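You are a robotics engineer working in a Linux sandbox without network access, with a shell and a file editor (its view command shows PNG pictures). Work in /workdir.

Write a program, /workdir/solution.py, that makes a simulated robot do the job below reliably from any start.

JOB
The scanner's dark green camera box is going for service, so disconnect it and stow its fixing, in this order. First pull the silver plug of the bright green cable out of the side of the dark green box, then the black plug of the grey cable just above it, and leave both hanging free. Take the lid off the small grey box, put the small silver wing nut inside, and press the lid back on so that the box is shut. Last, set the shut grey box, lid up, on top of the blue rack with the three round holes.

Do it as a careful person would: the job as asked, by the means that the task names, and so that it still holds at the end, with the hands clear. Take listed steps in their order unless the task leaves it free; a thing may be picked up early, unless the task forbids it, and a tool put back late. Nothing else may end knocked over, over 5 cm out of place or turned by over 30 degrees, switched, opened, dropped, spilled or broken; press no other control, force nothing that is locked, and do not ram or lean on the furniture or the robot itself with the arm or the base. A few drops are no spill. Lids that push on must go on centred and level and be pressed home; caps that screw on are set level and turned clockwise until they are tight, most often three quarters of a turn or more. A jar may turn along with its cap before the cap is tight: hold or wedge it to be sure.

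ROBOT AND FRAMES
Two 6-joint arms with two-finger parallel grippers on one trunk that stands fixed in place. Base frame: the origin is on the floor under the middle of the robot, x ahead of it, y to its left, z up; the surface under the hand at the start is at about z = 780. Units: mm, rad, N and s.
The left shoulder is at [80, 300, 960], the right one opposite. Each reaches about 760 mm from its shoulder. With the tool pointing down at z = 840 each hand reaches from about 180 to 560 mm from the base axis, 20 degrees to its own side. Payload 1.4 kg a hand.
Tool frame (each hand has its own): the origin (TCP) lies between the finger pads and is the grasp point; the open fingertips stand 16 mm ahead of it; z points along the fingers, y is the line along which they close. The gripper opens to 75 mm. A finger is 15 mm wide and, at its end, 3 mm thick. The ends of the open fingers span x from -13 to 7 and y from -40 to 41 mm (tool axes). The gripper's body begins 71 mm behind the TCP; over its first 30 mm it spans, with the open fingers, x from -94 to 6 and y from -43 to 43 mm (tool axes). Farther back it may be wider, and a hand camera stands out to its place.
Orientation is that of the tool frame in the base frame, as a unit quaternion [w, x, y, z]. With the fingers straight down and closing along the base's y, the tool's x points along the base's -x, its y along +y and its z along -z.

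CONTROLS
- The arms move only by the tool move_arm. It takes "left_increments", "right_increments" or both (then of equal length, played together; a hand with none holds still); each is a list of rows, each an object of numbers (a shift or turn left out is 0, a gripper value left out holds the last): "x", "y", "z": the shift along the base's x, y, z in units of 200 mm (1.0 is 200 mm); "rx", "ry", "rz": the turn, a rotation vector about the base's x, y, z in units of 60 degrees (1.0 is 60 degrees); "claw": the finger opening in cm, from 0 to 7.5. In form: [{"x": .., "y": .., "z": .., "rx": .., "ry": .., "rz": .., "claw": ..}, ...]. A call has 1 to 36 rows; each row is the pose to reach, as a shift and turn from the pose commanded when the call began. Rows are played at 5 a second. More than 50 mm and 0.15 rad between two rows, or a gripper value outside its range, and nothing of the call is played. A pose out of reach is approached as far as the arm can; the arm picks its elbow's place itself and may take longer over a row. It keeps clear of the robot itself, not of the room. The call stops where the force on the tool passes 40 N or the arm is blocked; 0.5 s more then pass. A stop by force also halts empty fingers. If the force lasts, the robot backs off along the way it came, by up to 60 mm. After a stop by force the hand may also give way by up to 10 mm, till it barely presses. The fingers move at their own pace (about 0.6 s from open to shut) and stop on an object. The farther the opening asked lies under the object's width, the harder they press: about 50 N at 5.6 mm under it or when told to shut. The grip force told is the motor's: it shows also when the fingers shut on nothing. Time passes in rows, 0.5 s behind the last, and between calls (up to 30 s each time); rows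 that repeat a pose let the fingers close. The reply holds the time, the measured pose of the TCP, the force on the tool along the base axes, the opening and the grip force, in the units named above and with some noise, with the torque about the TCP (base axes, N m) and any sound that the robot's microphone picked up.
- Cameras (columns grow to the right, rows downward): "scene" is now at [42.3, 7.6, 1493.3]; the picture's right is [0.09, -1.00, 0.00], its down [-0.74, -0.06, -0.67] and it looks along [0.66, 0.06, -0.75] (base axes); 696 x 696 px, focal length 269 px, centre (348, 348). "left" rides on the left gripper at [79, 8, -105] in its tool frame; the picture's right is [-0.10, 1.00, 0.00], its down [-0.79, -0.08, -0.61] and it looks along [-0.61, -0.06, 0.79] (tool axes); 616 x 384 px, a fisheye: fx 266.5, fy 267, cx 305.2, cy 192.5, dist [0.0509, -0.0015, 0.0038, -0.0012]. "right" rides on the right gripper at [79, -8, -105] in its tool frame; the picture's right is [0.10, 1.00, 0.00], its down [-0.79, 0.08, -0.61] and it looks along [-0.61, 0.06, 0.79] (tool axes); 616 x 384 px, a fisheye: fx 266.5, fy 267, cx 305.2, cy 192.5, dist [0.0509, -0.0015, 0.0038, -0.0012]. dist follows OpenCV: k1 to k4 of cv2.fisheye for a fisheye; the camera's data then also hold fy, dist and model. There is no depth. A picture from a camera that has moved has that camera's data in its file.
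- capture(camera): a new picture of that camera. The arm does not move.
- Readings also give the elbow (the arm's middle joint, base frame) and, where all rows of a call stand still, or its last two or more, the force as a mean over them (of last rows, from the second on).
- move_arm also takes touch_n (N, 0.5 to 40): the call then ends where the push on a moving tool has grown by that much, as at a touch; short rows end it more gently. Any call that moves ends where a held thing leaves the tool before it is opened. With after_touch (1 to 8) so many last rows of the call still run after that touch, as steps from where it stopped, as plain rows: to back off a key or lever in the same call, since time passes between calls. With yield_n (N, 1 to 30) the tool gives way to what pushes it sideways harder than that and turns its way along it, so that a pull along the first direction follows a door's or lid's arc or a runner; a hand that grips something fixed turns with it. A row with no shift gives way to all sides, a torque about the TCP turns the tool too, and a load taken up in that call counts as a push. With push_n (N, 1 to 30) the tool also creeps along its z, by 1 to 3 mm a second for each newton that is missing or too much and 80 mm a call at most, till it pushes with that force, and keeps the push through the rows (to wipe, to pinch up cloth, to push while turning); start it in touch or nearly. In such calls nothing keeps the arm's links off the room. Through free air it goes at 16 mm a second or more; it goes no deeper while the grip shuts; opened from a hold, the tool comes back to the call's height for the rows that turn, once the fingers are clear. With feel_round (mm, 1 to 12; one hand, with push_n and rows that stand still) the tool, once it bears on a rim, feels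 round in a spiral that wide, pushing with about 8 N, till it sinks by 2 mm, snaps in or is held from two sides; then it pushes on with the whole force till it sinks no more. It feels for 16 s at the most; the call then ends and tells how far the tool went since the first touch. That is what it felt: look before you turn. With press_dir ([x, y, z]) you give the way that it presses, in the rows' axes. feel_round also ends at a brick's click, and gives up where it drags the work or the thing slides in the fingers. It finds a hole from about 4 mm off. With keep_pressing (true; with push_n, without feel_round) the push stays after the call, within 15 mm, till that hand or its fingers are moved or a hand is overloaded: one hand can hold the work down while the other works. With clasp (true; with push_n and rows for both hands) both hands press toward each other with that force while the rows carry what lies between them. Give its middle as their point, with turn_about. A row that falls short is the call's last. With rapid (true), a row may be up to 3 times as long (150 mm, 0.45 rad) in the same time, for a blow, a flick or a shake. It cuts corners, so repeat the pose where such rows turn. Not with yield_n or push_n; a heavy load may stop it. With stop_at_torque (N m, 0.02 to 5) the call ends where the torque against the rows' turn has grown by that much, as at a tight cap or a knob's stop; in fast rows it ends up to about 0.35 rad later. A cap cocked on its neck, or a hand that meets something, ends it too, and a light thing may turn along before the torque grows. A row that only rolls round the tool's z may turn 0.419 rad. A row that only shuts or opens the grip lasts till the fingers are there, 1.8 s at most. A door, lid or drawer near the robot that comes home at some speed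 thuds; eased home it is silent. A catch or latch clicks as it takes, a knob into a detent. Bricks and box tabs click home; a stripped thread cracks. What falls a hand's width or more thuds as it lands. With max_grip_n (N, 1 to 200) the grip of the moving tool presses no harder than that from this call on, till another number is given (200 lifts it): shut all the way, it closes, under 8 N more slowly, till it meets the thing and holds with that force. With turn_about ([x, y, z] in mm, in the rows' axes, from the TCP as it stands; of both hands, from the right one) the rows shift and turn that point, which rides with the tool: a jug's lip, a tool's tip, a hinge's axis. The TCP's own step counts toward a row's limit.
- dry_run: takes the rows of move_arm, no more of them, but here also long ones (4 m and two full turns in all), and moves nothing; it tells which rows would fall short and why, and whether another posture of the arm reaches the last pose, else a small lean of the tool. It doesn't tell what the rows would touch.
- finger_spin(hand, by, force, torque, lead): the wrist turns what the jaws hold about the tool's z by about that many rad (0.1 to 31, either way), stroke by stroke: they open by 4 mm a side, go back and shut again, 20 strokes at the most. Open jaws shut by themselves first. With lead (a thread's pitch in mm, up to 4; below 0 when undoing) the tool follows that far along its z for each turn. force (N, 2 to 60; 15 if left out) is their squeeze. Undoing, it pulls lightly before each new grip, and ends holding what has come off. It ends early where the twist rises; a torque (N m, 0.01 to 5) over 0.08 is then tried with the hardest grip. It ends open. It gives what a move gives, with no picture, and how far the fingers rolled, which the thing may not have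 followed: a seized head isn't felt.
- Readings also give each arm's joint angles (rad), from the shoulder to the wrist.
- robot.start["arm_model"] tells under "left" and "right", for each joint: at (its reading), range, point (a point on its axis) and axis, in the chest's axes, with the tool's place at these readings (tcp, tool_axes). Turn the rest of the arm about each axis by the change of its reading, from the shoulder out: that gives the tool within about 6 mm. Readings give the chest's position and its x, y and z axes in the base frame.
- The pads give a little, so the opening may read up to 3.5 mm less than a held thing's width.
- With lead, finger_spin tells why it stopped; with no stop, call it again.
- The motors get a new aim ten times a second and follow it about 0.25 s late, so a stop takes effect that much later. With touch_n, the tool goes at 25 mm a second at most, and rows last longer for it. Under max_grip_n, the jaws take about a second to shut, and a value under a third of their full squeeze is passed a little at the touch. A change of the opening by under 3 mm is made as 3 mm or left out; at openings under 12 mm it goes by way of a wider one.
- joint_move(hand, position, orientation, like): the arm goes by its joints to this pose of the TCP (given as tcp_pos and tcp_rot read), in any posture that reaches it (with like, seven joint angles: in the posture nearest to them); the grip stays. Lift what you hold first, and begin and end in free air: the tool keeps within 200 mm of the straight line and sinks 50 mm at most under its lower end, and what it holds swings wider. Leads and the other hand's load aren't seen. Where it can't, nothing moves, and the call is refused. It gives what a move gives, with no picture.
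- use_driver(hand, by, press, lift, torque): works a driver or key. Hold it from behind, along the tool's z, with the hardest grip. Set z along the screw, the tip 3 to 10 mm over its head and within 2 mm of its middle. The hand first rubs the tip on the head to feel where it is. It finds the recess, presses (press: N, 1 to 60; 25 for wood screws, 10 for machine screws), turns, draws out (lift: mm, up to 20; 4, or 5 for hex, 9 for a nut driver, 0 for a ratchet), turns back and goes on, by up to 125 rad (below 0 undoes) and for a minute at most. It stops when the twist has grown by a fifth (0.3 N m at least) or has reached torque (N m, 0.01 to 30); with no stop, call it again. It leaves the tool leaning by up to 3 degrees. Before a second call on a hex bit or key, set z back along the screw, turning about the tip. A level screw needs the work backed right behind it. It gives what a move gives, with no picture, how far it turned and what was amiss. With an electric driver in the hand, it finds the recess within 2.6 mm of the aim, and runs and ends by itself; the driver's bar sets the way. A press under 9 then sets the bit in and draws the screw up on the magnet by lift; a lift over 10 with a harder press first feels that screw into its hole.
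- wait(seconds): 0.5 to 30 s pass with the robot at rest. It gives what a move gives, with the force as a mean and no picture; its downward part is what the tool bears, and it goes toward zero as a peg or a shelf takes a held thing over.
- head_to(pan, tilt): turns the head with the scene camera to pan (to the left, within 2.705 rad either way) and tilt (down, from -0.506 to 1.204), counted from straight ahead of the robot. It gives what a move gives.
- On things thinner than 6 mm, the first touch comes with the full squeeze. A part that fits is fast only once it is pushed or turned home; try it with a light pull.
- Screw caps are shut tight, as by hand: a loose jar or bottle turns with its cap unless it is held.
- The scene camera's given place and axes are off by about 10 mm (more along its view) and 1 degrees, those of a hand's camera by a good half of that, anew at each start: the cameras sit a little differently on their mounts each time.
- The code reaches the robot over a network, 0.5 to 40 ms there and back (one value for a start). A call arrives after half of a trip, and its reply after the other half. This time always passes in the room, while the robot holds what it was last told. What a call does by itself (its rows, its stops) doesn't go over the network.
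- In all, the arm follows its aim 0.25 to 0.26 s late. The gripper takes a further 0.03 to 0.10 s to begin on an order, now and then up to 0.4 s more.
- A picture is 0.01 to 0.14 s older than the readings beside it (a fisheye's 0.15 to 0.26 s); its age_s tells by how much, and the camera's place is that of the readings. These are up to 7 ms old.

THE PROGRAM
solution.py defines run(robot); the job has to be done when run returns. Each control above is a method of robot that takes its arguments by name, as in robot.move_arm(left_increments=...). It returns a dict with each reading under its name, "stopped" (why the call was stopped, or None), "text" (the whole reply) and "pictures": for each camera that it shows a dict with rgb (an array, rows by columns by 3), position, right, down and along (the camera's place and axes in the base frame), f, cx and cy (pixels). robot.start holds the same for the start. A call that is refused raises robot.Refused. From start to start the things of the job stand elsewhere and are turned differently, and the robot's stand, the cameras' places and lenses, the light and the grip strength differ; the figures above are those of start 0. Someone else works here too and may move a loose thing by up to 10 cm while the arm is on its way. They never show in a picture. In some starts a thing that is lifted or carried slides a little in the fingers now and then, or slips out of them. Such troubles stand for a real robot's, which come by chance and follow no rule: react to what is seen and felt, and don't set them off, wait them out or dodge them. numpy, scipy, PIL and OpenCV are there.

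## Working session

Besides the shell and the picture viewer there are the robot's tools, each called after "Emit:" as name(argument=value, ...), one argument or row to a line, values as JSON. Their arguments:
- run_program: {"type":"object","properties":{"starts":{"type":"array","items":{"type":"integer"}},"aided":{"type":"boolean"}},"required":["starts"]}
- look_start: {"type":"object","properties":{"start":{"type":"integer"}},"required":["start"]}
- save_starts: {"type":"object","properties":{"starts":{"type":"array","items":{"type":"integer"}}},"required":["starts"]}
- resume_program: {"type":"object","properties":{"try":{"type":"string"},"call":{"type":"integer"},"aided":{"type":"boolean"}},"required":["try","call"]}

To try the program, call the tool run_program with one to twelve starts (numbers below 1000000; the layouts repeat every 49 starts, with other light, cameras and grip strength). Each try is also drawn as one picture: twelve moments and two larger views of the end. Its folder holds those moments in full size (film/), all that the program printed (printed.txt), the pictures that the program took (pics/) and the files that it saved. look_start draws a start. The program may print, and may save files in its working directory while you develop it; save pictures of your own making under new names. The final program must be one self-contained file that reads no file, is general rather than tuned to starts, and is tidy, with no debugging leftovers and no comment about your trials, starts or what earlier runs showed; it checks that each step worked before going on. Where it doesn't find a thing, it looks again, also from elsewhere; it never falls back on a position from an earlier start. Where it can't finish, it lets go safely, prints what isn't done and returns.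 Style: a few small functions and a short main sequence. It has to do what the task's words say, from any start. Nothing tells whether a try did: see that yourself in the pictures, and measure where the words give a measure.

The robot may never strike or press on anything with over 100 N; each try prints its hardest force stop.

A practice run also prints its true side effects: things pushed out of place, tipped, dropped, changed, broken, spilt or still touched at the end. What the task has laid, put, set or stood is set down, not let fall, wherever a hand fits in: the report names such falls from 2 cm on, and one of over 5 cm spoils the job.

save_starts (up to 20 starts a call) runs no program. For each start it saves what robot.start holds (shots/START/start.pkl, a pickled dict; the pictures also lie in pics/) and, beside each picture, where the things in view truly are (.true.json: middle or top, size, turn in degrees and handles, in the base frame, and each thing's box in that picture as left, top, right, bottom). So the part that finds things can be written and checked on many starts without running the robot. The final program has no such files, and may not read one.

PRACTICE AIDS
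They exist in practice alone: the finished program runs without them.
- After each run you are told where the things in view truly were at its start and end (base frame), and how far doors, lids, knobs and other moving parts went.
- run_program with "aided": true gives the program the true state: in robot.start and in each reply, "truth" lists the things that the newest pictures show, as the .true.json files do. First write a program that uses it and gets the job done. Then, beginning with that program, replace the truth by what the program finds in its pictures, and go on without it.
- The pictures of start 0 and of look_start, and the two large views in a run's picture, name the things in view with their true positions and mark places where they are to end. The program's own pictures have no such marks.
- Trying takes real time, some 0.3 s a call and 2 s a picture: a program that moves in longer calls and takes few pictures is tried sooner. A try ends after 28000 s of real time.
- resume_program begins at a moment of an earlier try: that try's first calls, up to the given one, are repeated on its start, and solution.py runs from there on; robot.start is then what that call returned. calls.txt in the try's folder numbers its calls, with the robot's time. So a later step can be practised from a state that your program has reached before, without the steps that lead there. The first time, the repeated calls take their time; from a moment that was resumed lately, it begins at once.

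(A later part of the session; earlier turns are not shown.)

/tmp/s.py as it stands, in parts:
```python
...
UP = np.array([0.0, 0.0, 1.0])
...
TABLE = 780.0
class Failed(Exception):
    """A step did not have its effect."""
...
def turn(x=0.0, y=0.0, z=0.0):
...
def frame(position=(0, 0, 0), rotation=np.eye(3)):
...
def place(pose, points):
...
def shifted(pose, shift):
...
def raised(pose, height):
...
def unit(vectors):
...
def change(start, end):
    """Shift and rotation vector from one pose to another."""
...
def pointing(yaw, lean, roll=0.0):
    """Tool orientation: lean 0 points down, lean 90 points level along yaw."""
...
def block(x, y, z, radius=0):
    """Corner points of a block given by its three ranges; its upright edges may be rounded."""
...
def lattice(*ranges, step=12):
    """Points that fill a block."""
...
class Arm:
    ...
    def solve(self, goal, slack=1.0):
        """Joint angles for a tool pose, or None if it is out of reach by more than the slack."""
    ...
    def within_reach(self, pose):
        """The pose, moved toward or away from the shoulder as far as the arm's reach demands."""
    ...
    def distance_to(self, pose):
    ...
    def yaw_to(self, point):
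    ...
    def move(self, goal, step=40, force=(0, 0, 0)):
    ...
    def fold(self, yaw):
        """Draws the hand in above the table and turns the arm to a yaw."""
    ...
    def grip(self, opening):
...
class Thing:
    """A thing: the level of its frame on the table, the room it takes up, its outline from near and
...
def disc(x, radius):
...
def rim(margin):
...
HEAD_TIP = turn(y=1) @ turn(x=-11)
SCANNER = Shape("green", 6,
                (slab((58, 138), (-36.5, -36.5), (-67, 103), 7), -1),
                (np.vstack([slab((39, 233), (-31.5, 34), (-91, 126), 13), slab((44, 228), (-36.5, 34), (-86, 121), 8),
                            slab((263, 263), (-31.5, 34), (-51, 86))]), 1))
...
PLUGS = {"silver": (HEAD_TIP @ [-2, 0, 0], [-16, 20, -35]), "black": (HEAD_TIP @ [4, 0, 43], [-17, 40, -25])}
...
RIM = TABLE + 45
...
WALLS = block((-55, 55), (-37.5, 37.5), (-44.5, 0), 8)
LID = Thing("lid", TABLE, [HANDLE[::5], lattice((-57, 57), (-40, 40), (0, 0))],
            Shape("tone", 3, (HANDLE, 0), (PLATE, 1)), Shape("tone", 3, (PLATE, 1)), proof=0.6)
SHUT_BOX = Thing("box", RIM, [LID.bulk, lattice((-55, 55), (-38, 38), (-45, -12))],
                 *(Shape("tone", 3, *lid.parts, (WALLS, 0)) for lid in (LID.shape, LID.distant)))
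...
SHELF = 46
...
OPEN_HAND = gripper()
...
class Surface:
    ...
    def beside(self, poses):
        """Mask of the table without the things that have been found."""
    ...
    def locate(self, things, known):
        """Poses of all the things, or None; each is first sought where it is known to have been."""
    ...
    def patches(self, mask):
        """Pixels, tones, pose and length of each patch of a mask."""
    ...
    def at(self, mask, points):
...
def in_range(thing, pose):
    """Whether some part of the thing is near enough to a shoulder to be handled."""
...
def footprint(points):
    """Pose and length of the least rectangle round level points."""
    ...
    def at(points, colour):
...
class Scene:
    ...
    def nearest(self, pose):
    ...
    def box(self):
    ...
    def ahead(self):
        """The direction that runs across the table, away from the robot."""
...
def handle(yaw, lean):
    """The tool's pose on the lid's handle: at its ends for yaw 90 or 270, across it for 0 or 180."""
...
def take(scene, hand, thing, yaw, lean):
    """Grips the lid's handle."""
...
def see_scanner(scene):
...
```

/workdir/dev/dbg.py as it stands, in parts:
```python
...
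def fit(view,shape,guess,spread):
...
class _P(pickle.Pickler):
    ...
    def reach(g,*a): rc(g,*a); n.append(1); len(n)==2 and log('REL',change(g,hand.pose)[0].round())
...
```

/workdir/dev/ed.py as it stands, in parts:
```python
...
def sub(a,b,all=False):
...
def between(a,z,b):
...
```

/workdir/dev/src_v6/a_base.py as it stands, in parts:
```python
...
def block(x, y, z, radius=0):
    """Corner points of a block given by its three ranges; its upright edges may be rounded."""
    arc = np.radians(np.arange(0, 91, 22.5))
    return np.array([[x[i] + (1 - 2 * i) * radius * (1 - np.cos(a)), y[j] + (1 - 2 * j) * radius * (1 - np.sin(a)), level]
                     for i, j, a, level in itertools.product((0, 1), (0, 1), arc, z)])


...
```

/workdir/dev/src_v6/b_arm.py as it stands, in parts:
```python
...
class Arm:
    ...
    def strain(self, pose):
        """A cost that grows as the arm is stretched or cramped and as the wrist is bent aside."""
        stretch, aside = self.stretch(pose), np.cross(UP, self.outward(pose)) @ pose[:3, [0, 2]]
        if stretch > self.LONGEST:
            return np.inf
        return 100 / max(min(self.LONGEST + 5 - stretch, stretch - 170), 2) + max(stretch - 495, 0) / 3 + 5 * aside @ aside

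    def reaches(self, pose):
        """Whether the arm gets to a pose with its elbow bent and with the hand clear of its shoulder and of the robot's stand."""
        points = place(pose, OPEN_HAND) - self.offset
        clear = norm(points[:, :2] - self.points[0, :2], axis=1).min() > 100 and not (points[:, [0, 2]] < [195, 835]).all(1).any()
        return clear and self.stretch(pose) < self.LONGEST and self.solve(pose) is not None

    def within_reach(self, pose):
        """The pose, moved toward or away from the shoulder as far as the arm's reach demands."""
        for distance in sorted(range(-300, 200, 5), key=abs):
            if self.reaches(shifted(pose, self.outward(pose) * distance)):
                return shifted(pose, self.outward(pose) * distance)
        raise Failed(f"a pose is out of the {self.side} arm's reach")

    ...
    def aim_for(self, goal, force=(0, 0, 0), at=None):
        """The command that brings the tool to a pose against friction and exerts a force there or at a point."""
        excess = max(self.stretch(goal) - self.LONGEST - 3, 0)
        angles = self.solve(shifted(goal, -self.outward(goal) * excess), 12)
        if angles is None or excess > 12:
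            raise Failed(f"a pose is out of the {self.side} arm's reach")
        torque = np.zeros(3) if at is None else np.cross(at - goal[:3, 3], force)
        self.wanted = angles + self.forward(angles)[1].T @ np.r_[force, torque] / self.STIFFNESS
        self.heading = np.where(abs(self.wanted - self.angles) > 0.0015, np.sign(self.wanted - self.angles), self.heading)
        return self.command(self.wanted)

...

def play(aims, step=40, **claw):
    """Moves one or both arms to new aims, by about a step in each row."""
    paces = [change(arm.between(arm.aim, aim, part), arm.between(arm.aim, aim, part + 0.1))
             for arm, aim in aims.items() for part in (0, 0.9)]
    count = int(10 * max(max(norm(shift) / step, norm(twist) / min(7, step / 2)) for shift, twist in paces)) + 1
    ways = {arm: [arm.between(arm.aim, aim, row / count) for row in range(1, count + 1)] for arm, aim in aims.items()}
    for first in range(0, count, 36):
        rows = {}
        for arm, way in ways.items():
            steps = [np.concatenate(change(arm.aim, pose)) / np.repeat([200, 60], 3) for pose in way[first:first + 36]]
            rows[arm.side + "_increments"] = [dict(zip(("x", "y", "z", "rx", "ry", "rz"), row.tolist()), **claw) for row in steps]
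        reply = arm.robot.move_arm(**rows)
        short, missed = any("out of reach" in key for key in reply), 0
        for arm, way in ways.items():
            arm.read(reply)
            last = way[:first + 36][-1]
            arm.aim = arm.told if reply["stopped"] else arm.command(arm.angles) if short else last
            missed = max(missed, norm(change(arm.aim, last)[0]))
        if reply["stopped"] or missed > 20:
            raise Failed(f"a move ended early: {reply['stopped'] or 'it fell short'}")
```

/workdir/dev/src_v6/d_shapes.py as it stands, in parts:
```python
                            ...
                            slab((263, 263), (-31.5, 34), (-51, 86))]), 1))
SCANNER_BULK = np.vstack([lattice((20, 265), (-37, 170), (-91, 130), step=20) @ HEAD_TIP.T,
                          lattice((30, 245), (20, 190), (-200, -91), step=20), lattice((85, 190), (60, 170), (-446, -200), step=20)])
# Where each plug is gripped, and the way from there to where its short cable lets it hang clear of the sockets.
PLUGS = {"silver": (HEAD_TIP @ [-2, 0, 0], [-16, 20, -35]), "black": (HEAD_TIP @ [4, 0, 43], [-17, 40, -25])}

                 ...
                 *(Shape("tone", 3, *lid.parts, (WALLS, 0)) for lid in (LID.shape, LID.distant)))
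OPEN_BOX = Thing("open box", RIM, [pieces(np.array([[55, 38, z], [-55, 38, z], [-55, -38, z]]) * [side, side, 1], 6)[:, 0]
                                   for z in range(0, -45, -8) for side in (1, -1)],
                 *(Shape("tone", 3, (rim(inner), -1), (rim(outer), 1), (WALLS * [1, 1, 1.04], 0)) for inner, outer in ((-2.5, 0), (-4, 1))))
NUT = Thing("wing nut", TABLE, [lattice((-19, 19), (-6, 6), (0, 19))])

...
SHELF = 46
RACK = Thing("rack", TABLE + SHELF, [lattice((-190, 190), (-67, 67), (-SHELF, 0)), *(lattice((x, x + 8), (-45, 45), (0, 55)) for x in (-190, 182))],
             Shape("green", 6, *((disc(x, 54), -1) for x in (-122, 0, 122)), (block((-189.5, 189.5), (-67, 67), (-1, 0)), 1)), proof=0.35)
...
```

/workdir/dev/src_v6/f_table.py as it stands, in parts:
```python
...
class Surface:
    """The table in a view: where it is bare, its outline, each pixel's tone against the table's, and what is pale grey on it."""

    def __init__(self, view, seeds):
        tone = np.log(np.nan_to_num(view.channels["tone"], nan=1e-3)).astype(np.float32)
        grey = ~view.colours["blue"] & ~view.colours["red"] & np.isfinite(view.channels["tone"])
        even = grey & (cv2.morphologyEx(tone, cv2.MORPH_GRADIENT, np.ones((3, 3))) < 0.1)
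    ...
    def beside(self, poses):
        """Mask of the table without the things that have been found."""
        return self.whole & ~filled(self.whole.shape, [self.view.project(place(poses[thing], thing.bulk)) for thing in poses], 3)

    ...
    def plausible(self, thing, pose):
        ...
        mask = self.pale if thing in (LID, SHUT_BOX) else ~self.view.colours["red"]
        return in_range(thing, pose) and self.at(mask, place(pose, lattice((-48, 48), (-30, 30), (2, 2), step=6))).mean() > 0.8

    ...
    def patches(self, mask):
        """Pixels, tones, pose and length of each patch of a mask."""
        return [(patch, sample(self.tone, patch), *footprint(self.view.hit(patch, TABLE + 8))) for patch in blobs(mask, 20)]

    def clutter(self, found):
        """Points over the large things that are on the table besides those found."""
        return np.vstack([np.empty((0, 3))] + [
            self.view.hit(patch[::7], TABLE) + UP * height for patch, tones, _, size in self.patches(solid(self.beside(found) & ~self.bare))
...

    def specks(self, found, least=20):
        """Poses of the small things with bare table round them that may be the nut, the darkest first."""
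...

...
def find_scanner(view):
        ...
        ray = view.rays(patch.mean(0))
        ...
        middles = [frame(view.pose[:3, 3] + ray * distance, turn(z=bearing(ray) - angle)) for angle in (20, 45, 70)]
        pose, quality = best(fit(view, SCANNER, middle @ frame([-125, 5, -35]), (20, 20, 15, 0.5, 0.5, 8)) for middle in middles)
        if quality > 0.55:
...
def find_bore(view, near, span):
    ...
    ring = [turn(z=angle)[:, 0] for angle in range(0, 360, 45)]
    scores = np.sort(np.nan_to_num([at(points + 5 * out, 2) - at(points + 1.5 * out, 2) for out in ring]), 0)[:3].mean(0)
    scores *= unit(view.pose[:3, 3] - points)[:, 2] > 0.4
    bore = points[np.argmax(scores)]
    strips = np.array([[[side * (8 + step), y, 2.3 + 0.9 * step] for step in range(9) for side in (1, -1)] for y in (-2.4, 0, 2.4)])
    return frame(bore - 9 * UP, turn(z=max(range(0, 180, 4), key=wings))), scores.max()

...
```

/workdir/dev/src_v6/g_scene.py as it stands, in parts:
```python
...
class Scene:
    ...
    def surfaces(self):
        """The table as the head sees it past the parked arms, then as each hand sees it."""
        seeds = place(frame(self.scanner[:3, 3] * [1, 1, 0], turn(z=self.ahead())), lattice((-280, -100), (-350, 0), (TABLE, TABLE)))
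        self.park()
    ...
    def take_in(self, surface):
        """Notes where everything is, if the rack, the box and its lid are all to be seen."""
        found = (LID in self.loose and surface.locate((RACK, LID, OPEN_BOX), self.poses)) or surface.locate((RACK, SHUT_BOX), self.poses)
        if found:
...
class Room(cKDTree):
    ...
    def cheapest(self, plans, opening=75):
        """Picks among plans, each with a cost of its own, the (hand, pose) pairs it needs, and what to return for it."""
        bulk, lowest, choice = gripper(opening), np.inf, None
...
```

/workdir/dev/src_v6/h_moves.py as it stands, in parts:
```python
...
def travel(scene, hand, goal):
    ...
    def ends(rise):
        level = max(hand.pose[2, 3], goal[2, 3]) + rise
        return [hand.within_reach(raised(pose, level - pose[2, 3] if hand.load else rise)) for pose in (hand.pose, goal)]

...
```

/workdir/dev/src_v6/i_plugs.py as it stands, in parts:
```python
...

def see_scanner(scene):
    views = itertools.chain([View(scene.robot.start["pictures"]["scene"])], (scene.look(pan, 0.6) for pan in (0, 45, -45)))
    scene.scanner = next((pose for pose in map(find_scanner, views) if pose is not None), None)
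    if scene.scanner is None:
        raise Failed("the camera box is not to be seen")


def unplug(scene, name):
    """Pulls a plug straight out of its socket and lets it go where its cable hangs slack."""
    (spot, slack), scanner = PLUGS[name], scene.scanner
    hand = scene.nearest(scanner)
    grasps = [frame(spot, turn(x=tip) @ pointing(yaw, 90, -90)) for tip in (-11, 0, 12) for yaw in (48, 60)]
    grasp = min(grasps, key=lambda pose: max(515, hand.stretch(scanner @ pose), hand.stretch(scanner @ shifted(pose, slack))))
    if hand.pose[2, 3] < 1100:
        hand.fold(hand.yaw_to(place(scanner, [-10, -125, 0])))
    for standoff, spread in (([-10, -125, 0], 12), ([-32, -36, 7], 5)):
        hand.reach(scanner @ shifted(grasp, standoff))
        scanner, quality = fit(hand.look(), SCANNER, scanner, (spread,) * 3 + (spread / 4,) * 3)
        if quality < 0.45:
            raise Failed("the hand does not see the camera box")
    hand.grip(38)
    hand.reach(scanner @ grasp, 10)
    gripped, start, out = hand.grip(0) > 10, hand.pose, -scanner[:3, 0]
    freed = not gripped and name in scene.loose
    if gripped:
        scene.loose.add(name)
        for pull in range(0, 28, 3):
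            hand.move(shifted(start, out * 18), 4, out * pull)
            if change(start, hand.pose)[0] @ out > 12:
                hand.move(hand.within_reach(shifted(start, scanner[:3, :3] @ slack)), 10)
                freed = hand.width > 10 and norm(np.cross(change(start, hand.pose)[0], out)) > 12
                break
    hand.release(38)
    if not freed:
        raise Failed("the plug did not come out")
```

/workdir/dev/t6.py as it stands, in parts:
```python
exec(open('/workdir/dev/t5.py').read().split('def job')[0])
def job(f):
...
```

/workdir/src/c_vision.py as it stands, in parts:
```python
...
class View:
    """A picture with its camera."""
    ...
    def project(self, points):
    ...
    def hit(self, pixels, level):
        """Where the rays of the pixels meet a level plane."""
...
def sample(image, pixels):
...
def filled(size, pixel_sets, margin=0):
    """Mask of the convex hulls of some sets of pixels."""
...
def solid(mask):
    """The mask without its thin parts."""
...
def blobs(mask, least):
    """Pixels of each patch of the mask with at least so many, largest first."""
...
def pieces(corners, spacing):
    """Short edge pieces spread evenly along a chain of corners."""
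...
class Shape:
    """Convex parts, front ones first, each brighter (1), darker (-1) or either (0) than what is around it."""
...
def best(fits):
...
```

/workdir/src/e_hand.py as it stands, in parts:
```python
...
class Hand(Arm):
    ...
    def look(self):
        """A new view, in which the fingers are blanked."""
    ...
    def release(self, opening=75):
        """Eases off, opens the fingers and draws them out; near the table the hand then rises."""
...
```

```bash
cd /workdir; cat src/j_box.py src/k_run.py; cat dev/b.sh dev/ed.py; diff -r src dev/src_v6
```

```text
# ---------------------------------------------------------------- the box and the nut

def brace(helper, gap=0.0):
    """The pose, in the box's frame, in which a shut hand bears on the box's end wall."""
    return frame(rotation=turn(z=90 - 90 * helper.sign)) @ frame([-55 - gap, 0, -22], pointing(0, 55, 90 * helper.sign)) @ frame([0, 0, -15])


def opening_plans(scene, room):
    """Ways to grip the box and to stand it where the other hand can brace it."""
    box = scene.poses[SHUT_BOX]
    for hand, point in itertools.product(scene.hands, scene.spots):
        helper = scene.other(hand)
        spot = frame([*point[:2], RIM], turn(z=helper.yaw_to(point) + 90 - 90 * helper.sign))
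        cost = (2 * room.crowding(spot, SHUT_BOX.bulk) + norm(change(box, spot)[0]) / 150
                + max(helper.distance_to(spot) - 580, 0) / 25 + 2 * (hand is not scene.nearest(scene.poses[RACK])))
        for yaw, lean in itertools.product((90, 270), (10, 20, 30, 40, 50)):
            stances = [(helper, spot @ brace(helper)), (hand, box @ handle(yaw, lean)),
                       (hand, spot @ handle(90, lean)), (helper, spot @ brace(helper, 45))]
            yield cost + (lean / 10 - 2) ** 2, stances, (hand, yaw, lean, spot)


def prise(scene, hand):
    """The other hand holds the box down by the friction on its wall while this one pulls the lid up."""
    helper, box, grasp = scene.other(hand), hand.pose @ hand.held, hand.pose
    helper.forget(doubt=16)
    travel(scene, helper, raised(box @ brace(helper, 50), 75))
    helper.sight(SHUT_BOX, box, SHUT_BOX.distant)
    helper.grip(0)
    stance, hand.heard = box @ brace(helper), ""
    helper.reach(box @ brace(helper, 8), 10, 2)
    helper.move(stance, 4)
    with suppress(Failed):
        for push in itertools.takewhile(lambda _: "pop" not in hand.heard, (4, 7, *range(9, 19))):
            force, tip = box[:3, :3] @ [helper.sign, 0, -0.52] * push, place(stance, [0, 0, 15])
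            play({hand: hand.aim_for(grasp, -force, tip), helper: helper.aim_for(stance, force, tip)}, 5)
    if "pop" in hand.heard:
        scene.loose.add(LID)
    play({hand: hand.aim_for(raised(grasp, 35)), helper: helper.aim_for(stance @ frame([0, 0, -60]))}, 10)
    helper.move(raised(stance @ frame([0, 0, -90]), 30), 20)
    helper.forget()
    scene.park(helper)


def lid_plans(scene, hand, room):
    for point, aside in itertools.product(scene.spots, (0, -30, 30)):
        spot = frame([*point[:2], LID.level], turn(z=hand.yaw_to(point) + aside + 90 - bearing(hand.held[1, :3])))
        cost = 3 * room.crowding(spot, LID.bulk) + norm(point - hand.pose[:3, 3]) / 100
        yield cost, [(hand, spot @ inv(hand.held))], spot


def open_box(scene):
    """Takes the lid off and lays it on the table."""
    scene.survey()
    if LID in scene.poses:
        return
    room = scene.room(SHUT_BOX)
    hand, yaw, lean, spot = room.cheapest(opening_plans(scene, room))
    scene.poses[SHUT_BOX] = scene.poses[SHUT_BOX] @ frame(rotation=turn(z=yaw - 90))
    take(scene, hand, SHUT_BOX, 90, lean)
    if not stands_open(scene, hand):
        set_down(scene, hand, spot)
        hand.move(raised(hand.pose, 2))
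        prise(scene, hand)
        if not stands_open(scene, hand):
            raise Failed("the lid stayed on")
    room = scene.room(LID)
    set_down(scene, hand, room.cheapest(lid_plans(scene, hand, room)))
    hand.release()


def hover(scene, hand, pose):
    travel(scene, hand, frame([*pose[:2, 3], TABLE + 115], pointing(hand.yaw_to(pose[:3, 3]), 10)))


def peer(scene, hand):
    """Looks into the open box and tells whether a small thing stands out on its floor."""
    box = scene.poses[OPEN_BOX]
    scene.park(scene.other(hand))
    hover(scene, hand, box)
    return glint(hand.sight(OPEN_BOX, box), box) > 0.33


def stowed(scene):
    scene.survey()
    return OPEN_BOX in scene.poses and peer(scene, scene.nearest(scene.poses[OPEN_BOX]))


def seek_nut(scene):
    """Looks closely at one speck after another, by choice with a hand that reaches the box too; gives hand and pose."""
    for surface in scene.surfaces():
        if scene.take_in(surface) and OPEN_BOX in scene.poses:
            for speck in scene.specks[:3]:
                hand = min(scene.hands, key=lambda hand: max(hand.distance_to(speck), min(hand.distance_to(scene.box()), 630)))
                peer(scene, hand)
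                hover(scene, hand, speck)
                nut = find_nut(hand.look(), speck[:3, 3], 40)
                if nut is not None:
                    return hand, nut
                scene.park(hand)
    raise Failed("the wing nut is not to be seen")


def pinch(yaw, lean):
    """The tool's pose on the nut, with the fingertips just off the table."""
    return frame([0, 0, 7], pointing(yaw, lean)) @ frame([0, 0, -12])


def nut_plans(scene, hand, room):
    """Ways to grip the nut and to stand it in the box or, if that is too far, where the other hand can fetch it."""
    beds = [(0, raised(scene.box(), -43))]
    if hand.distance_to(scene.box()) > 600 and hand is not scene.nearest(scene.box()):
        beds.append((60, min(map(frame, scene.spots), key=lambda spot: room.crowding(spot, NUT.bulk) + max(
            either.distance_to(spot) for either in scene.hands) / 10)))
    turns = {0: 0, 15: 1, 165: 1, 30: 3, 150: 3, 90: 6}
    for yaw, flip, lean in itertools.product(turns, (0, 180), (5, 15, 25, 33, 40)):
        grasp = pinch(yaw + flip, lean)
        pick = scene.poses[NUT] @ grasp
        cost = turns[yaw] + (lean / 10 - 1.5) ** 2 + room.crowding(pick, gripper(52)) / 2
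        for (extra, spot), angle in itertools.product(beds, range(0, 360, 15)):
            bed = spot @ frame(rotation=turn(z=angle))
            yield cost + extra, [(hand, pick), (hand, bed @ grasp)], (grasp, bed)


def carry_nut(scene):
    """Finds the nut, picks it up and sets it down again; tells whether that was in the box."""
    hand, nut = seek_nut(scene)
    room, scene.poses[NUT] = scene.room(NUT), nut
    grasp, bed = room.cheapest(nut_plans(scene, hand, room), 25)
    travel(scene, hand, raised(nut @ grasp, 55))
    seen = find_nut(hand.look(), nut[:3, 3], 20)
    if seen is None:
        raise Failed("the wing nut is not where it was seen")
    nut[:3, 3] = seen[:3, 3]
    hand.grip(52)
    hand.reach(raised(nut @ grasp, 22), 15, 2)
    hand.lower(nut @ grasp, 1)
    hand.close_on(NUT, inv(grasp), (1, 42))
    scene.loose.add(NUT)
    hand.lift()
    set_down(scene, hand, bed)
    hand.release(hand.width + 12)
    return bed[2, 3] > TABLE


def stow_nut(scene):
    if NUT in scene.loose and stowed(scene):
        return
    if not (any(carry_nut(scene) for _ in scene.hands) and stowed(scene)):
        raise Failed("the wing nut is not in the box")


def grasps(scene, thing, leans):
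    for hand, yaw, lean in itertools.product(scene.hands, (90, 270, 0, 180), leans):
        yield (lean / 10 - 2) ** 2 + 6 * (yaw % 180 == 0), (hand, scene.poses[thing] @ handle(yaw, lean)), (hand, yaw, lean)


def closing_plans(scene, thing, box):
    for (cost, stance, (hand, yaw, lean)), flip in itertools.product(grasps(scene, thing, (10, 20, 30, 40, 50)), (0, 180)):
        seat = box @ frame(rotation=turn(z=flip))
        yield cost, [stance, (hand, seat @ handle(yaw, lean))], (hand, yaw, lean, seat)


def press_lid(scene, hand):
    """Lays the lid on the rim and presses on its middle, harder and harder until it snaps in or begins to slide."""
    box, hand.heard = scene.poses[OPEN_BOX], ""
    seat = box @ inv(hand.held)
    hand.reach(raised(seat, 10), 6, 1.2)
    sag = hand.sag
    hand.reach(raised(seat, 2), 6, 1.2)
    with suppress(Failed):
        for push in (2, *range(4, 29, 4)):
            if "snap" not in hand.heard and norm(change(hand.pose, seat)[0][:2]) < 7:
                play({hand: hand.aim_for(seat, -UP * push, box[:3, 3])}, 6)
    hand.sag = sag
    hand.move(seat, 8)
    if "snap" in hand.heard:
        scene.loose.discard(LID)


def shut_box(scene):
    """Fetches the lid, sets it on the box centred and level, presses it home and tries it by lifting."""
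    scene.survey()
    lid, box = (LID, OPEN_BOX) if LID in scene.poses else (SHUT_BOX, SHUT_BOX)
    hand, yaw, lean, seat = scene.room(lid, box).cheapest(closing_plans(scene, lid, scene.poses[box]))
    take(scene, hand, lid, yaw, lean)
    if lid is LID:
        scene.poses[box] = seat
        hand.lift()
        travel(scene, hand, raised(seat @ inv(hand.held), 35))
    presses = 0
    while stands_open(scene, hand) and presses < 4:
        press_lid(scene, hand)
        presses += 1
    if hand.load is LID and LID in scene.loose:
        raise Failed("the lid did not go home")
    scene.loose.discard(LID)
    hand.load, scene.poses = SHUT_BOX, {RACK: scene.poses[RACK], SHUT_BOX: scene.box()}
    set_down(scene, hand, scene.box())
    hand.release()


def shelving_plans(scene):
    """Ways to grip the box and to stand it on a web of the rack, by choice lengthwise across it."""
    places = list(itertools.product(WEBS, range(-36, 37, 12), range(0, 360, 10)))
    for cost, stance, (hand, yaw, lean) in grasps(scene, SHUT_BOX, (10, 20, 30, 40, 48, 56, 64)):
        for web, aside, angle in places:
            spot = scene.poses[RACK] @ frame([web, aside, RIM - TABLE], turn(z=angle))
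            if (spot[:3, :3] @ turn(z=yaw - hand.yaw_to(spot[:3, 3])))[0, 0] > 0.7:
                yield (cost + aside ** 2 / 40 + 5 * np.cos(np.radians(angle)) ** 2,
                       [(hand, spot @ handle(yaw, lean)), stance], (hand, yaw, lean, spot))


def on_web(scene, box):
    x, y, _ = place(inv(scene.poses[RACK]), box[:3, 3])
    return abs(y) < 47 and min(abs(x - web) for web in WEBS) < 22


def shelve_box(scene):
    """The empty hand first learns where it truly is above the rack; then it fetches the box and stands it there."""
    scene.survey()
    hand, yaw, lean, spot = scene.room(SHUT_BOX).cheapest(shelving_plans(scene))
    rack, grasp = scene.poses[RACK], handle(yaw, lean)
    travel(scene, hand, raised(spot @ grasp, 50))
    hand.sight(RACK, rack)
    spot, learnt = hand.within_reach(spot @ grasp) @ inv(grasp), (hand.offset, hand.bias)
    if not on_web(scene, spot):
        raise Failed("the rack is out of reach")
    take(scene, hand, SHUT_BOX, yaw, lean)
    hand.lift()
    hand.assume(*learnt)
    travel(scene, hand, raised(spot @ inv(hand.held), 25))
    if rack_moved(scene.look(scene.ahead()), rack):
        raise Failed("the rack is not where it was seen")
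    set_down(scene, hand, spot)
    hand.release()
    scene.survey()
    if not on_web(scene, scene.box()):
        raise Failed("the box does not stand well on the rack")


# ---------------------------------------------------------------- the job

TRIES = 8
STEPS = [("find the camera box", see_scanner),
         ("pull the silver plug", lambda scene: unplug(scene, "silver")),
         ("pull the black plug", lambda scene: unplug(scene, "black")),
         ("take the lid off the box", open_box),
         ("put the wing nut in the box", stow_nut),
         ("press the lid on", shut_box),
         ("set the box on the rack", shelve_box)]


def attempt(scene, what, step):
    try:
        step(scene)
        return True
    except (Failed, scene.robot.Refused) as trouble:
        print(f"Could not {what}: {trouble}")
        return False


def persist(scene, what, step):
    """Tries a step until it has worked, with the hands emptied and drawn back after each failure."""
    for _ in range(TRIES):
        if attempt(scene, what, step):
            return True
        if scene.scanner is not None and not any(attempt(scene, "let go", let_go) for _ in range(3)):
            break
    return False


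def run(robot):
    scene = Scene(robot)
    for done, (what, step) in enumerate(STEPS):
        if not persist(scene, what, step):
            print("Not done:", "; ".join(what for what, _ in STEPS[done:]))
            return
    print("The job is done.")
#!/bin/bash
cd /workdir; cat src/*.py dev/dbg.py > solution.py; echo "RESUME=${1:-None}" >> solution.py; python3 -c "exec(open('solution.py').read())"
import glob
def sub(a,b,all=False):
    fs=[f for f in glob.glob('/workdir/src/*.py') if a in open(f).read()]
    assert len(fs)==1 or (all and fs),(fs,a)
    for f in fs:
        s=open(f).read(); assert all or s.count(a)==1,(s.count(a),a); open(f,'w').write(s.replace(a,b))
def between(a,z,b):
    fs=[f for f in glob.glob('/workdir/src/*.py') if a in open(f).read()]; assert len(fs)==1,(fs,a)
    s=open(fs[0]).read(); i=s.index(a); j=s.index(z,i+1) if z else len(s); open(fs[0],'w').write(s[:i]+b+s[j:])
diff -r src/c_vision.py dev/src_v6/c_vision.py
174c174
< def fit(view, shape, guess, spread, searches=4):
---
> def fit(view, shape, guess, spread):
178,181c178,179
<     for turning in 0.93 ** np.arange(searches):
<         if best(fits)[1] < 0.8:
<             offset = search(view, shape, guess, spread * np.repeat([1, turning], 3), random)
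<             fits.append(refine(view, shape, guess, spread, offset))
---
>     while len(fits) < 5 and best(fits)[1] < 0.8:
>         fits.append(refine(view, shape, guess, spread, search(view, shape, guess, spread, random)))
diff -r src/e_hand.py dev/src_v6/e_hand.py
33c33
<         seen, quality = fit(view, shape or thing.shape, pose, np.repeat([1, 1 / 3], 3) * self.doubt, self.doubt)
---
>         seen, quality = fit(view, shape or thing.shape, pose, np.repeat([1, 1 / 3], 3) * self.doubt)
```

```bash
cd /workdir; cat > /tmp/e.py <<'EOF'
import sys; sys.path.insert(0,'/workdir/dev')
from ed import *
sub('''    arc = np.radians(np.arange(0, 91, 22.5))
    return np.array([[x[i] + (1 - 2 * i) * radius * (1 - np.cos(a)), y[j] + (1 - 2 * j) * radius * (1 - np.sin(a)), level]
                     for i, j, a, level in itertools.product((0, 1), (0, 1), arc, z)])''',
'''    arc = [radius * (1 - turn(z=angle)[:2, 0]) for angle in np.arange(0, 91, 22.5)]
    return np.array([[x[i] + (1 - 2 * i) * inset[0], y[j] + (1 - 2 * j) * inset[1], level]
                     for i, j, inset, level in itertools.product((0, 1), (0, 1), arc, z)])''')
sub('''        return 100 / max(min(self.LONGEST + 5 - stretch, stretch - 170), 2) + max(stretch - 495, 0) / 3 + 5 * aside @ aside''',
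'''        spare = max(min(self.LONGEST + 5 - stretch, stretch - 170), 2)
        return 100 / spare + max(stretch - 495, 0) / 3 + 5 * aside @ aside''')
between('''        """Whether the arm gets to a pose with its elbow bent''','''    def within_reach''',
'''        """Whether the arm gets to a pose with its elbow bent and the hand clear of its shoulder and of the stand."""
        points = place(pose, OPEN_HAND) - self.offset
        at_shoulder = norm(points[:, :2] - self.points[0, :2], axis=1).min() <= 100
        at_stand = (points[:, [0, 2]] < [195, 835]).all(1).any()
        return not (at_shoulder or at_stand) and self.stretch(pose) < self.LONGEST and self.solve(pose) is not None

''')
sub('''        self.heading = np.where(abs(self.wanted - self.angles) > 0.0015, np.sign(self.wanted - self.angles), self.heading)''',
'''        to_go = self.wanted - self.angles
        self.heading = np.where(abs(to_go) > 0.0015, np.sign(to_go), self.heading)''')
sub('''def play(aims, step=40, **claw):''','''def increment(start, end, **claw):
    """The row of move_arm that leads from one pose to another."""
    amounts = np.concatenate(change(start, end)) / np.repeat([200, 60], 3)
    return dict(zip(("x", "y", "z", "rx", "ry", "rz"), amounts.tolist()), **claw)


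def play(aims, step=40, **claw):''')
between('''        rows = {}
''','''        short, missed''','''        rows = {arm.side + "_increments": [increment(arm.aim, pose, **claw) for pose in way[first:first + 36]]
                for arm, way in ways.items()}
        reply = next(iter(aims)).robot.move_arm(**rows)
''')
between('''SCANNER_BULK = ''','''# Where each plug''','''SCANNER_BULK = np.vstack([lattice((20, 265), (-37, 170), (-91, 130), step=20) @ HEAD_TIP.T,
                          lattice((30, 245), (20, 190), (-200, -91), step=20),
                          lattice((85, 190), (60, 170), (-446, -200), step=20)])
''')
between('''OPEN_BOX = Thing''','''NUT = Thing''','''HOOP = np.array([[55, 38, 0], [-55, 38, 0], [-55, -38, 0]])
OPEN_BOX = Thing("open box", RIM, [pieces(HOOP * side, 6)[:, 0] - UP * z for z in range(0, 45, 8) for side in (1, -1)],
                 *(Shape("tone", 3, (rim(inner), -1), (rim(outer), 1), (WALLS * [1, 1, 1.04], 0))
                   for inner, outer in ((-2.5, 0), (-4, 1))))
'''.replace('HOOP','SIDES'))
between('''RACK = Thing''','''WEBS = ''','''HOLES = [(disc(x, 54), -1) for x in (-122, 0, 122)]
EARS = [lattice((x, x + 8), (-45, 45), (0, 55)) for x in (-190, 182)]
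RACK = Thing("rack", TABLE + SHELF, [lattice((-190, 190), (-67, 67), (-SHELF, 0)), *EARS],
             Shape("green", 6, *HOLES, (block((-189.5, 189.5), (-67, 67), (-1, 0)), 1)), proof=0.35)
''')
sub('''    """The table in a view: where it is bare, its outline, each pixel's tone against the table's, and what is pale grey on it."""''',
'''    """The table in a view: where it is bare, its outline, each pixel's tone against it, and what is pale on it."""''')
sub('''        return self.whole & ~filled(self.whole.shape, [self.view.project(place(poses[thing], thing.bulk)) for thing in poses], 3)''',
'''        things = [self.view.project(place(pose, thing.bulk)) for thing, pose in poses.items()]
        return self.whole & ~filled(self.whole.shape, things, 3)''')
sub('''        return in_range(thing, pose) and self.at(mask, place(pose, lattice((-48, 48), (-30, 30), (2, 2), step=6))).mean() > 0.8''',
'''        top = place(pose, lattice((-48, 48), (-30, 30), (2, 2), step=6))
        return in_range(thing, pose) and self.at(mask, top).mean() > 0.8''')
sub('''        return [(patch, sample(self.tone, patch), *footprint(self.view.hit(patch, TABLE + 8))) for patch in blobs(mask, 20)]''',
'''        return [(patch, sample(self.tone, patch), *footprint(self.view.hit(patch, TABLE + 8)))
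                for patch in blobs(mask, 20)]''')
between('''        return np.vstack([np.empty((0, 3))] + [''','''    def specks''','''        patches = self.patches(solid(self.beside(found) & ~self.bare))
        large = [patch[::7] for patch, tones, _, size in patches if np.ptp(tones) > 0.4 and size > 80]
        layers = [self.view.hit(patch, TABLE) + UP * height for patch in large for height in (0, 25, 50, 70)]
        return np.vstack([np.empty((0, 3)), *layers])

''')
sub('''        pose, quality = best(fit(view, SCANNER, middle @ frame([-125, 5, -35]), (20, 20, 15, 0.5, 0.5, 8)) for middle in middles)''',
'''        guesses = [middle @ frame([-125, 5, -35]) for middle in middles]
        pose, quality = best(fit(view, SCANNER, guess, (20, 20, 15, 0.5, 0.5, 8)) for guess in guesses)''')
sub('''    scores = np.sort(np.nan_to_num([at(points + 5 * out, 2) - at(points + 1.5 * out, 2) for out in ring]), 0)[:3].mean(0)
    scores *= unit(view.pose[:3, 3] - points)[:, 2] > 0.4
''','''    rises = np.nan_to_num([at(points + 5 * out, 2) - at(points + 1.5 * out, 2) for out in ring])
    scores = np.sort(rises, 0)[:3].mean(0) * (unit(view.pose[:3, 3] - points)[:, 2] > 0.4)
''')
sub('''    strips = np.array([[[side * (8 + step), y, 2.3 + 0.9 * step] for step in range(9) for side in (1, -1)] for y in (-2.4, 0, 2.4)])''',
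'''    strips = np.array([[[side * (8 + step), y, 2.3 + 0.9 * step] for step in range(9) for side in (1, -1)]
                       for y in (-2.4, 0, 2.4)])''')
sub('''        seeds = place(frame(self.scanner[:3, 3] * [1, 1, 0], turn(z=self.ahead())), lattice((-280, -100), (-350, 0), (TABLE, TABLE)))''',
'''        below_plugs = frame([*self.scanner[:2, 3], TABLE], turn(z=self.ahead()))
        seeds = place(below_plugs, lattice((-280, -100), (-350, 0), (0, 0)))''')
sub('''        found = (LID in self.loose and surface.locate((RACK, LID, OPEN_BOX), self.poses)) or surface.locate((RACK, SHUT_BOX), self.poses)''',
'''        opened = LID in self.loose and surface.locate((RACK, LID, OPEN_BOX), self.poses)
        found = opened or surface.locate((RACK, SHUT_BOX), self.poses)''')
sub('''        """Picks among plans, each with a cost of its own, the (hand, pose) pairs it needs, and what to return for it."""''',
'''        """Picks among plans: each has a cost of its own, the (hand, pose) pairs it needs, and what to return."""''')
sub('''        return [hand.within_reach(raised(pose, level - pose[2, 3] if hand.load else rise)) for pose in (hand.pose, goal)]''',
'''        return [hand.within_reach(raised(end, level - end[2, 3] if hand.load else rise)) for end in (hand.pose, goal)]''')
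between('''def see_scanner(scene):''',None,'''def see_scanner(scene):
    others = (scene.look(pan, 0.6) for pan in (0, 45, -45))
    views = itertools.chain([View(scene.robot.start["pictures"]["scene"])], others)
    scene.scanner = next((pose for pose in map(find_scanner, views) if pose is not None), None)
    if scene.scanner is None:
        raise Failed("the camera box is not to be seen")


def reach_plug(hand, scanner, spot, slack):
    """Brings the open fingers round a plug; gives the scanner's pose as the hand has seen it."""
    def stretch(pose):
        return max(515, hand.stretch(scanner @ pose), hand.stretch(scanner @ shifted(pose, slack)))

    grasps = [frame(spot, turn(x=tip) @ pointing(yaw, 90, -90)) for tip in (-11, 0, 12) for yaw in (48, 60)]
    grasp = min(grasps, key=stretch)
    if hand.pose[2, 3] < 1100:
        hand.fold(hand.yaw_to(place(scanner, [-10, -125, 0])))
    for standoff, spread in (([-10, -125, 0], 12), ([-32, -36, 7], 5)):
        hand.reach(scanner @ shifted(grasp, standoff))
        scanner, quality = fit(hand.look(), SCANNER, scanner, (spread,) * 3 + (spread / 4,) * 3)
        if quality < 0.45:
            raise Failed("the hand does not see the camera box")
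    hand.grip(38)
    hand.reach(scanner @ grasp, 10)
    return scanner


def draw_plug(hand, scanner, slack):
    """Pulls the gripped plug straight out, harder and harder; it is free if it can then be carried aside."""
    start, out = hand.pose, -scanner[:3, 0]
    for pull in range(0, 28, 3):
        hand.move(shifted(start, out * 18), 4, out * pull)
        if change(start, hand.pose)[0] @ out > 12:
            hand.move(hand.within_reach(shifted(start, scanner[:3, :3] @ slack)), 10)
            return hand.width > 10 and norm(np.cross(change(start, hand.pose)[0], out)) > 12
    return False


def unplug(scene, name):
    """Takes a plug from its socket and lets it go where its cable hangs slack."""
    hand, (spot, slack) = scene.nearest(scene.scanner), PLUGS[name]
    scanner = reach_plug(hand, scene.scanner, spot, slack)
    freed = name in scene.loose
    if hand.grip(0) > 10:
        scene.loose.add(name)
        freed = draw_plug(hand, scanner, slack)
    hand.release(38)
    if not freed:
        raise Failed("the plug did not come out")


''')
sub('''    return frame(rotation=turn(z=90 - 90 * helper.sign)) @ frame([-55 - gap, 0, -22], pointing(0, 55, 90 * helper.sign)) @ frame([0, 0, -15])''',
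'''    fingertip = frame([-55 - gap, 0, -22], pointing(0, 55, 90 * helper.sign))
    return frame(rotation=turn(z=90 - 90 * helper.sign)) @ fingertip @ frame([0, 0, -15])''')
sub('''                hand = min(scene.hands, key=lambda hand: max(hand.distance_to(speck), min(hand.distance_to(scene.box()), 630)))
''','''                hand = carrier(scene, speck)
''')
sub('''def seek_nut(scene):
    """Looks closely at one speck after another, by choice with a hand that reaches the box too; gives hand and pose."""''',
'''def carrier(scene, pose):
    """The hand to fetch something from a pose: by choice one that reaches the box too."""
    return min(scene.hands, key=lambda hand: max(hand.distance_to(pose), min(hand.distance_to(scene.box()), 630)))


def seek_nut(scene):
    """Looks closely at one speck after another; gives the hand that has found the nut, and the nut's pose."""''')
between('''def grasps(scene, thing, leans):''','''def press_lid''','''def handholds(scene, thing, leans):
    """Ways to grip the handle: cost, the hand with its pose, and the arguments for take."""
    for hand, yaw, lean in itertools.product(scene.hands, (90, 270, 0, 180), leans):
        cost = (lean / 10 - 2) ** 2 + 6 * (yaw % 180 == 0)
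        yield cost, (hand, scene.poses[thing] @ handle(yaw, lean)), (hand, yaw, lean)


def closing_plans(scene, thing, box):
    for cost, stance, (hand, yaw, lean) in handholds(scene, thing, (10, 20, 30, 40, 50)):
        for seat in (box, box @ frame(rotation=turn(z=180))):
            yield cost, [stance, (hand, seat @ handle(yaw, lean))], (hand, yaw, lean, seat)


''')
sub('in grasps(scene, SHUT_BOX,','in handholds(scene, SHUT_BOX,')
sub('''np.repeat([1, 1 / 3], 3) * self.doubt, self.doubt)''','''np.repeat([1, 1 / 3], 3) * self.doubt, searches=14)''')
EOF
python3 /tmp/e.py; awk 'length>120 {print FILENAME": "FNR": "length}' src/*.py; cat src/*.py > /tmp/new.py; cat dev/src_v6/*.py > /tmp/old.py; cd /tmp; python3 - <<'EOF'
import new, old, numpy as np
for n in ('LID','SHUT_BOX','OPEN_BOX','NUT','RACK'):
    a,b=getattr(new,n),getattr(old,n)
    print(n,a.bulk.shape,b.bulk.shape,abs(a.bulk-b.bulk).max(), a.length,b.length, a.proof==b.proof)
    for s in ('shape','distant'):
        sa,sb=getattr(a,s),getattr(b,s)
        if sa: print('  ',[ (round(abs(p[0]-q[0]).max(),10),p[1]==q[1]) for p,q in zip(sa.parts,sb.parts)],len(sa.parts)==len(sb.parts))
print(abs(new.SCANNER_BULK-old.SCANNER_BULK).max())
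EOF
python3 -m pyflakes /tmp/new.py 2>&1 | head; cat /workdir/dev/dbg.py | head -80; cat /workdir/dev/r.sh
```

```text
src/c_vision.py: 80: 121
src/d_shapes.py: 62: 124
src/d_shapes.py: 68: 122
LID (96, 3) (96, 3) 0.0 114.0 114.0 True
   [(np.float64(0.0), True), (np.float64(0.0), True)] True
   [(np.float64(0.0), True)] True
SHUT_BOX (448, 3) (448, 3) 0.0 114.0 114.0 True
   [(np.float64(0.0), True), (np.float64(0.0), True), (np.float64(0.0), True)] True
   [(np.float64(0.0), True), (np.float64(0.0), True)] True
OPEN_BOX (372, 3) (372, 3) 0.0 110.0 110.0 True
   [(np.float64(0.0), True), (np.float64(0.0), True), (np.float64(0.0), True)] True
   [(np.float64(0.0), True), (np.float64(0.0), True), (np.float64(0.0), True)] True
NUT (30, 3) (30, 3) 0.0 38.0 38.0 True
RACK (2361, 3) (2361, 3) 0.0 380.0 380.0 True
   [(np.float64(0.0), True), (np.float64(0.0), True), (np.float64(0.0), True), (np.float64(0.0), True)] True
   [(np.float64(0.0), True), (np.float64(0.0), True), (np.float64(0.0), True), (np.float64(0.0), True)] True
0.0
python3.13: No module named pyflakes


# ======== development hooks
import pickle, time, os, sys, traceback
np.set_printoptions(precision=1,suppress=True,linewidth=200)
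_T0=time.process_time(); _D={'n':0,'clock':0,'truth':[],'k':0}
def log(*a):
    with open('log.txt','a') as f: print(f"[{_D['n']} {_D['clock']:.0f}s]",*a,file=f)
def pr(T): return f"{T[:3,3]} {Rotation.from_matrix(T[:3,:3]).as_euler('xyz',degrees=True)}"
_NAMES={'parts box':'box','parts box lid':'lid','wing nut':'nut','blue component rack':'rack'}
class Proxy:
    def __init__(s,r): s._r=r; s.start=r.start; s.Refused=r.Refused
    def __getattr__(s,name):
        f=getattr(s._r,name)
        def g(**k):
            _D['n']+=1; r=f(**k); _D['clock']=r.get('clock',_D['clock'])
            if name=='move_arm':
                with open('moves.txt','a') as fm:
                    for sd in('left','right'):
                        if sd+'_increments' in k: print(_D['n'],sd[0],len(k[sd+'_increments']),' '.join(f'{x:.3f}' for i,x in enumerate(r[sd+'_joint angles']) if i!=2),'|',*[round(x) for x in r[sd+'_tcp_pos']],'| F',*[round(x) for x in r[sd+'_contact_force']],'w',r[sd+'_grip_width'],sys._getframe(2).f_code.co_name,sys._getframe(3).f_code.co_name,sys._getframe(4).f_code.co_name,file=fm)
            if r.get('stopped') or 'heard' in r or 'out of reach' in r['text']: log('   note',r.get('stopped'),r.get('heard'),[x[:30] for x in r if 'out of' in x])
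            if name=='capture': os.makedirs('d',exist_ok=True); pickle.dump({**list(r['pictures'].values())[0],'truth':r.get('truth')},open(f"d/{_D['n']:03d}.pic",'wb'))
            if name=='capture' and 'truth' in r:
                t=' | '.join(f"{_NAMES[t['name']]} {[round(c) for c in t['centre']]} {t.get('yaw')} {t.get('tilt')}" for t in r['truth'] if t['name'] in _NAMES and (t['name'],tuple(t['centre']),t.get('yaw'),t.get('tilt')) not in _D['truth'])
                _D['truth']+=[(t['name'],tuple(t['centre']),t.get('yaw'),t.get('tilt')) for t in r['truth'] if t['name'] in _NAMES]
                if t: log('   TRUE',t)
            return r
        return g
def dump(view,shape,T,text):
    im=(255*(view.rgb/255)**.7).astype(np.uint8).copy(); P=shape if isinstance(shape,np.ndarray) else shape.edges(place(inv(T),view.pose[:3,3]))[0][:,0]
    for u in view.project(place(T,P)):
        if np.abs(u).max()<1e4: cv2.circle(im,(int(round(u[0])),int(round(u[1]))),0,(255,0,0),-1)
    _D['k']+=1; os.makedirs('d',exist_ok=True); cv2.imwrite(f"d/{_D['n']:03d}_{_D['k']:02d}{text}.jpg",im[...,::-1]); return f"d/{_D['n']:03d}_{_D['k']:02d}{text}"
_SH={id(s):t.name.replace(" ","") for t in(LID,SHUT_BOX,OPEN_BOX,RACK) for s in(t.shape,t.distant)}; _SH[id(SCANNER)]='scanner'
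_fit=fit
def fit(view,shape,guess,spread):
    T,q=_fit(view,shape,guess,spread)
    if id(shape) in _SH:
        n=_SH[id(shape)]; log('  fit',sys._getframe(1).f_code.co_name,n,f'q={q:.2f}',*change(guess,T),'at',T[:3,3].round(),round(bearing(T[:3,0])))
        f=dump(view,shape,T,n); pickle.dump(dict(pose=view.pose,nan=np.packbits(np.isnan(view.channels['tone'])),guess=guess,spread=spread,T=T,q=q,who=sys._getframe(1).f_code.co_name),open(f+'.pkl','wb'))
    return T,q
_fn=find_bore
def find_bore(view,near,span):
    T,s=_fn(view,near,span); log('  nut',f's={s:.2f}',T[:3,3]-near,'at',T[:3,3].round(),round(bearing(T[:3,0])))
    f=dump(view,np.array([[0,0,9],[17,0,19],[-17,0,19],[25,0,19],[-25,0,19]]),T,'nut'); pickle.dump(dict(pose=view.pose,nan=np.packbits(np.isnan(view.channels['tone'])),guess=near,spread=span,T=T,q=s,who=''),open(f+'.pkl','wb')); return T,s
def _short(x):
    if isinstance(x,Hand): return x.side
    if isinstance(x,Thing): return x.name
    if isinstance(x,np.ndarray) and x.shape==(4,4): return pr(x)
    if isinstance(x,tuple): return '('+', '.join(map(_short,x))+')'
    return f'{x:.2f}' if isinstance(x,(float,np.floating)) else str(x) if isinstance(x,(int,str,np.bool_)) else ''
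def _trace(owner,name):
    f=getattr(owner,name) if owner else globals()[name]
    def g(*a,**k):
        t=time.process_time(); r=f(*a,**k); h=[x for x in a if isinstance(x,Hand)]
        log(' ',name,*filter(None,map(_short,a)),'->',_short(r),*(['| now',pr(h[0].pose),'w',h[0].width] if h and name!='sight' else []),*(['| off',*change(h[0].told,h[0].pose)] if name=='sight' else []),f'cpu {time.process_time()-t:.1f}' if time.process_time()-t>2 else '')
        return r
    setattr(owner,name,g) if owner else globals().__setitem__(name,g)
for _o,_n in ((Room,'cheapest'),(Hand,'sight'),(Hand,'close_on'),(Hand,'release'),(None,'stands_open'),(None,'set_down'),(None,'prise'),(Scene,'take_in'),(None,'glint'),(None,'find_nut')): _trace(_o,_n)
class _P(pickle.Pickler):
    def persistent_id(s,o):
        if isinstance(o,Proxy): return 'robot'
        if isinstance(o,Thing): return o.name
        if o is Scene or o is Hand: return o.__name__
_attempt=attempt
def attempt(scene,what,step):
    log('STEP',what)
    if what!='let go': _P(open(f"state_{_D['n']}.pkl",'wb')).dump((what,{**scene.__dict__,'hands':[{**h.__dict__,'reply':{}} for h in scene.hands]}))
    def logged(s):
        try: step(s)
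        except Exception as e: log('FAILED',repr(e),[f.name for f in traceback.extract_tb(e.__traceback__) if f.name not in('g','logged')]); raise
    return _attempt(scene,what,logged)
_run=run
def run(robot):
    robot=Proxy(robot)
    if not RESUME: _run(robot)
    else:
        u=pickle.Unpickler(open(f'/workdir/runs/{RESUME[0]}/state_{RESUME[1]}.pkl','rb'))
        class U(pickle.Unpickler):
            def persistent_load(s,i): return robot if i=='robot' else {t.name:t for t in(LID,SHUT_BOX,OPEN_BOX,RACK,NUT)}[i]
#!/bin/bash
for d in /workdir/runs/$1_start*; do echo -n "== ${d##*start}: "; grep -h "note\|FAILED\|END\|glint\|BRACE\|REL\|sight rack\|shelve_box rack\|DROP" $d/log.txt | grep -v "^.*\]   sight" | sed -E 's/ +/ /g; s/ [0-9]+s\]/]/; s/.*note None (pop|snap) \[\]/\1/; s/.*BRACE ([0-9]+).*/B\1/; s/.*glint .*-> /g/; s/; the commanded pose is now the measured one//; s/stopped in row//; s/.*REL //; s/.*fit (sight|shelve_box) rack q=([^ ]*) (\[[^]]*\]).*/rack \2 \3/; s/FAILED Failed\((.*)\) \[.*/F \1/; s/a move ended early: //; s/the force on the tool passed.*stop\)/FORCE/; s/\.[0-9]?([] ])/\1/g; s/-0/0/g' | cut -c1-110 | tr '\n' ' '; echo; done
```

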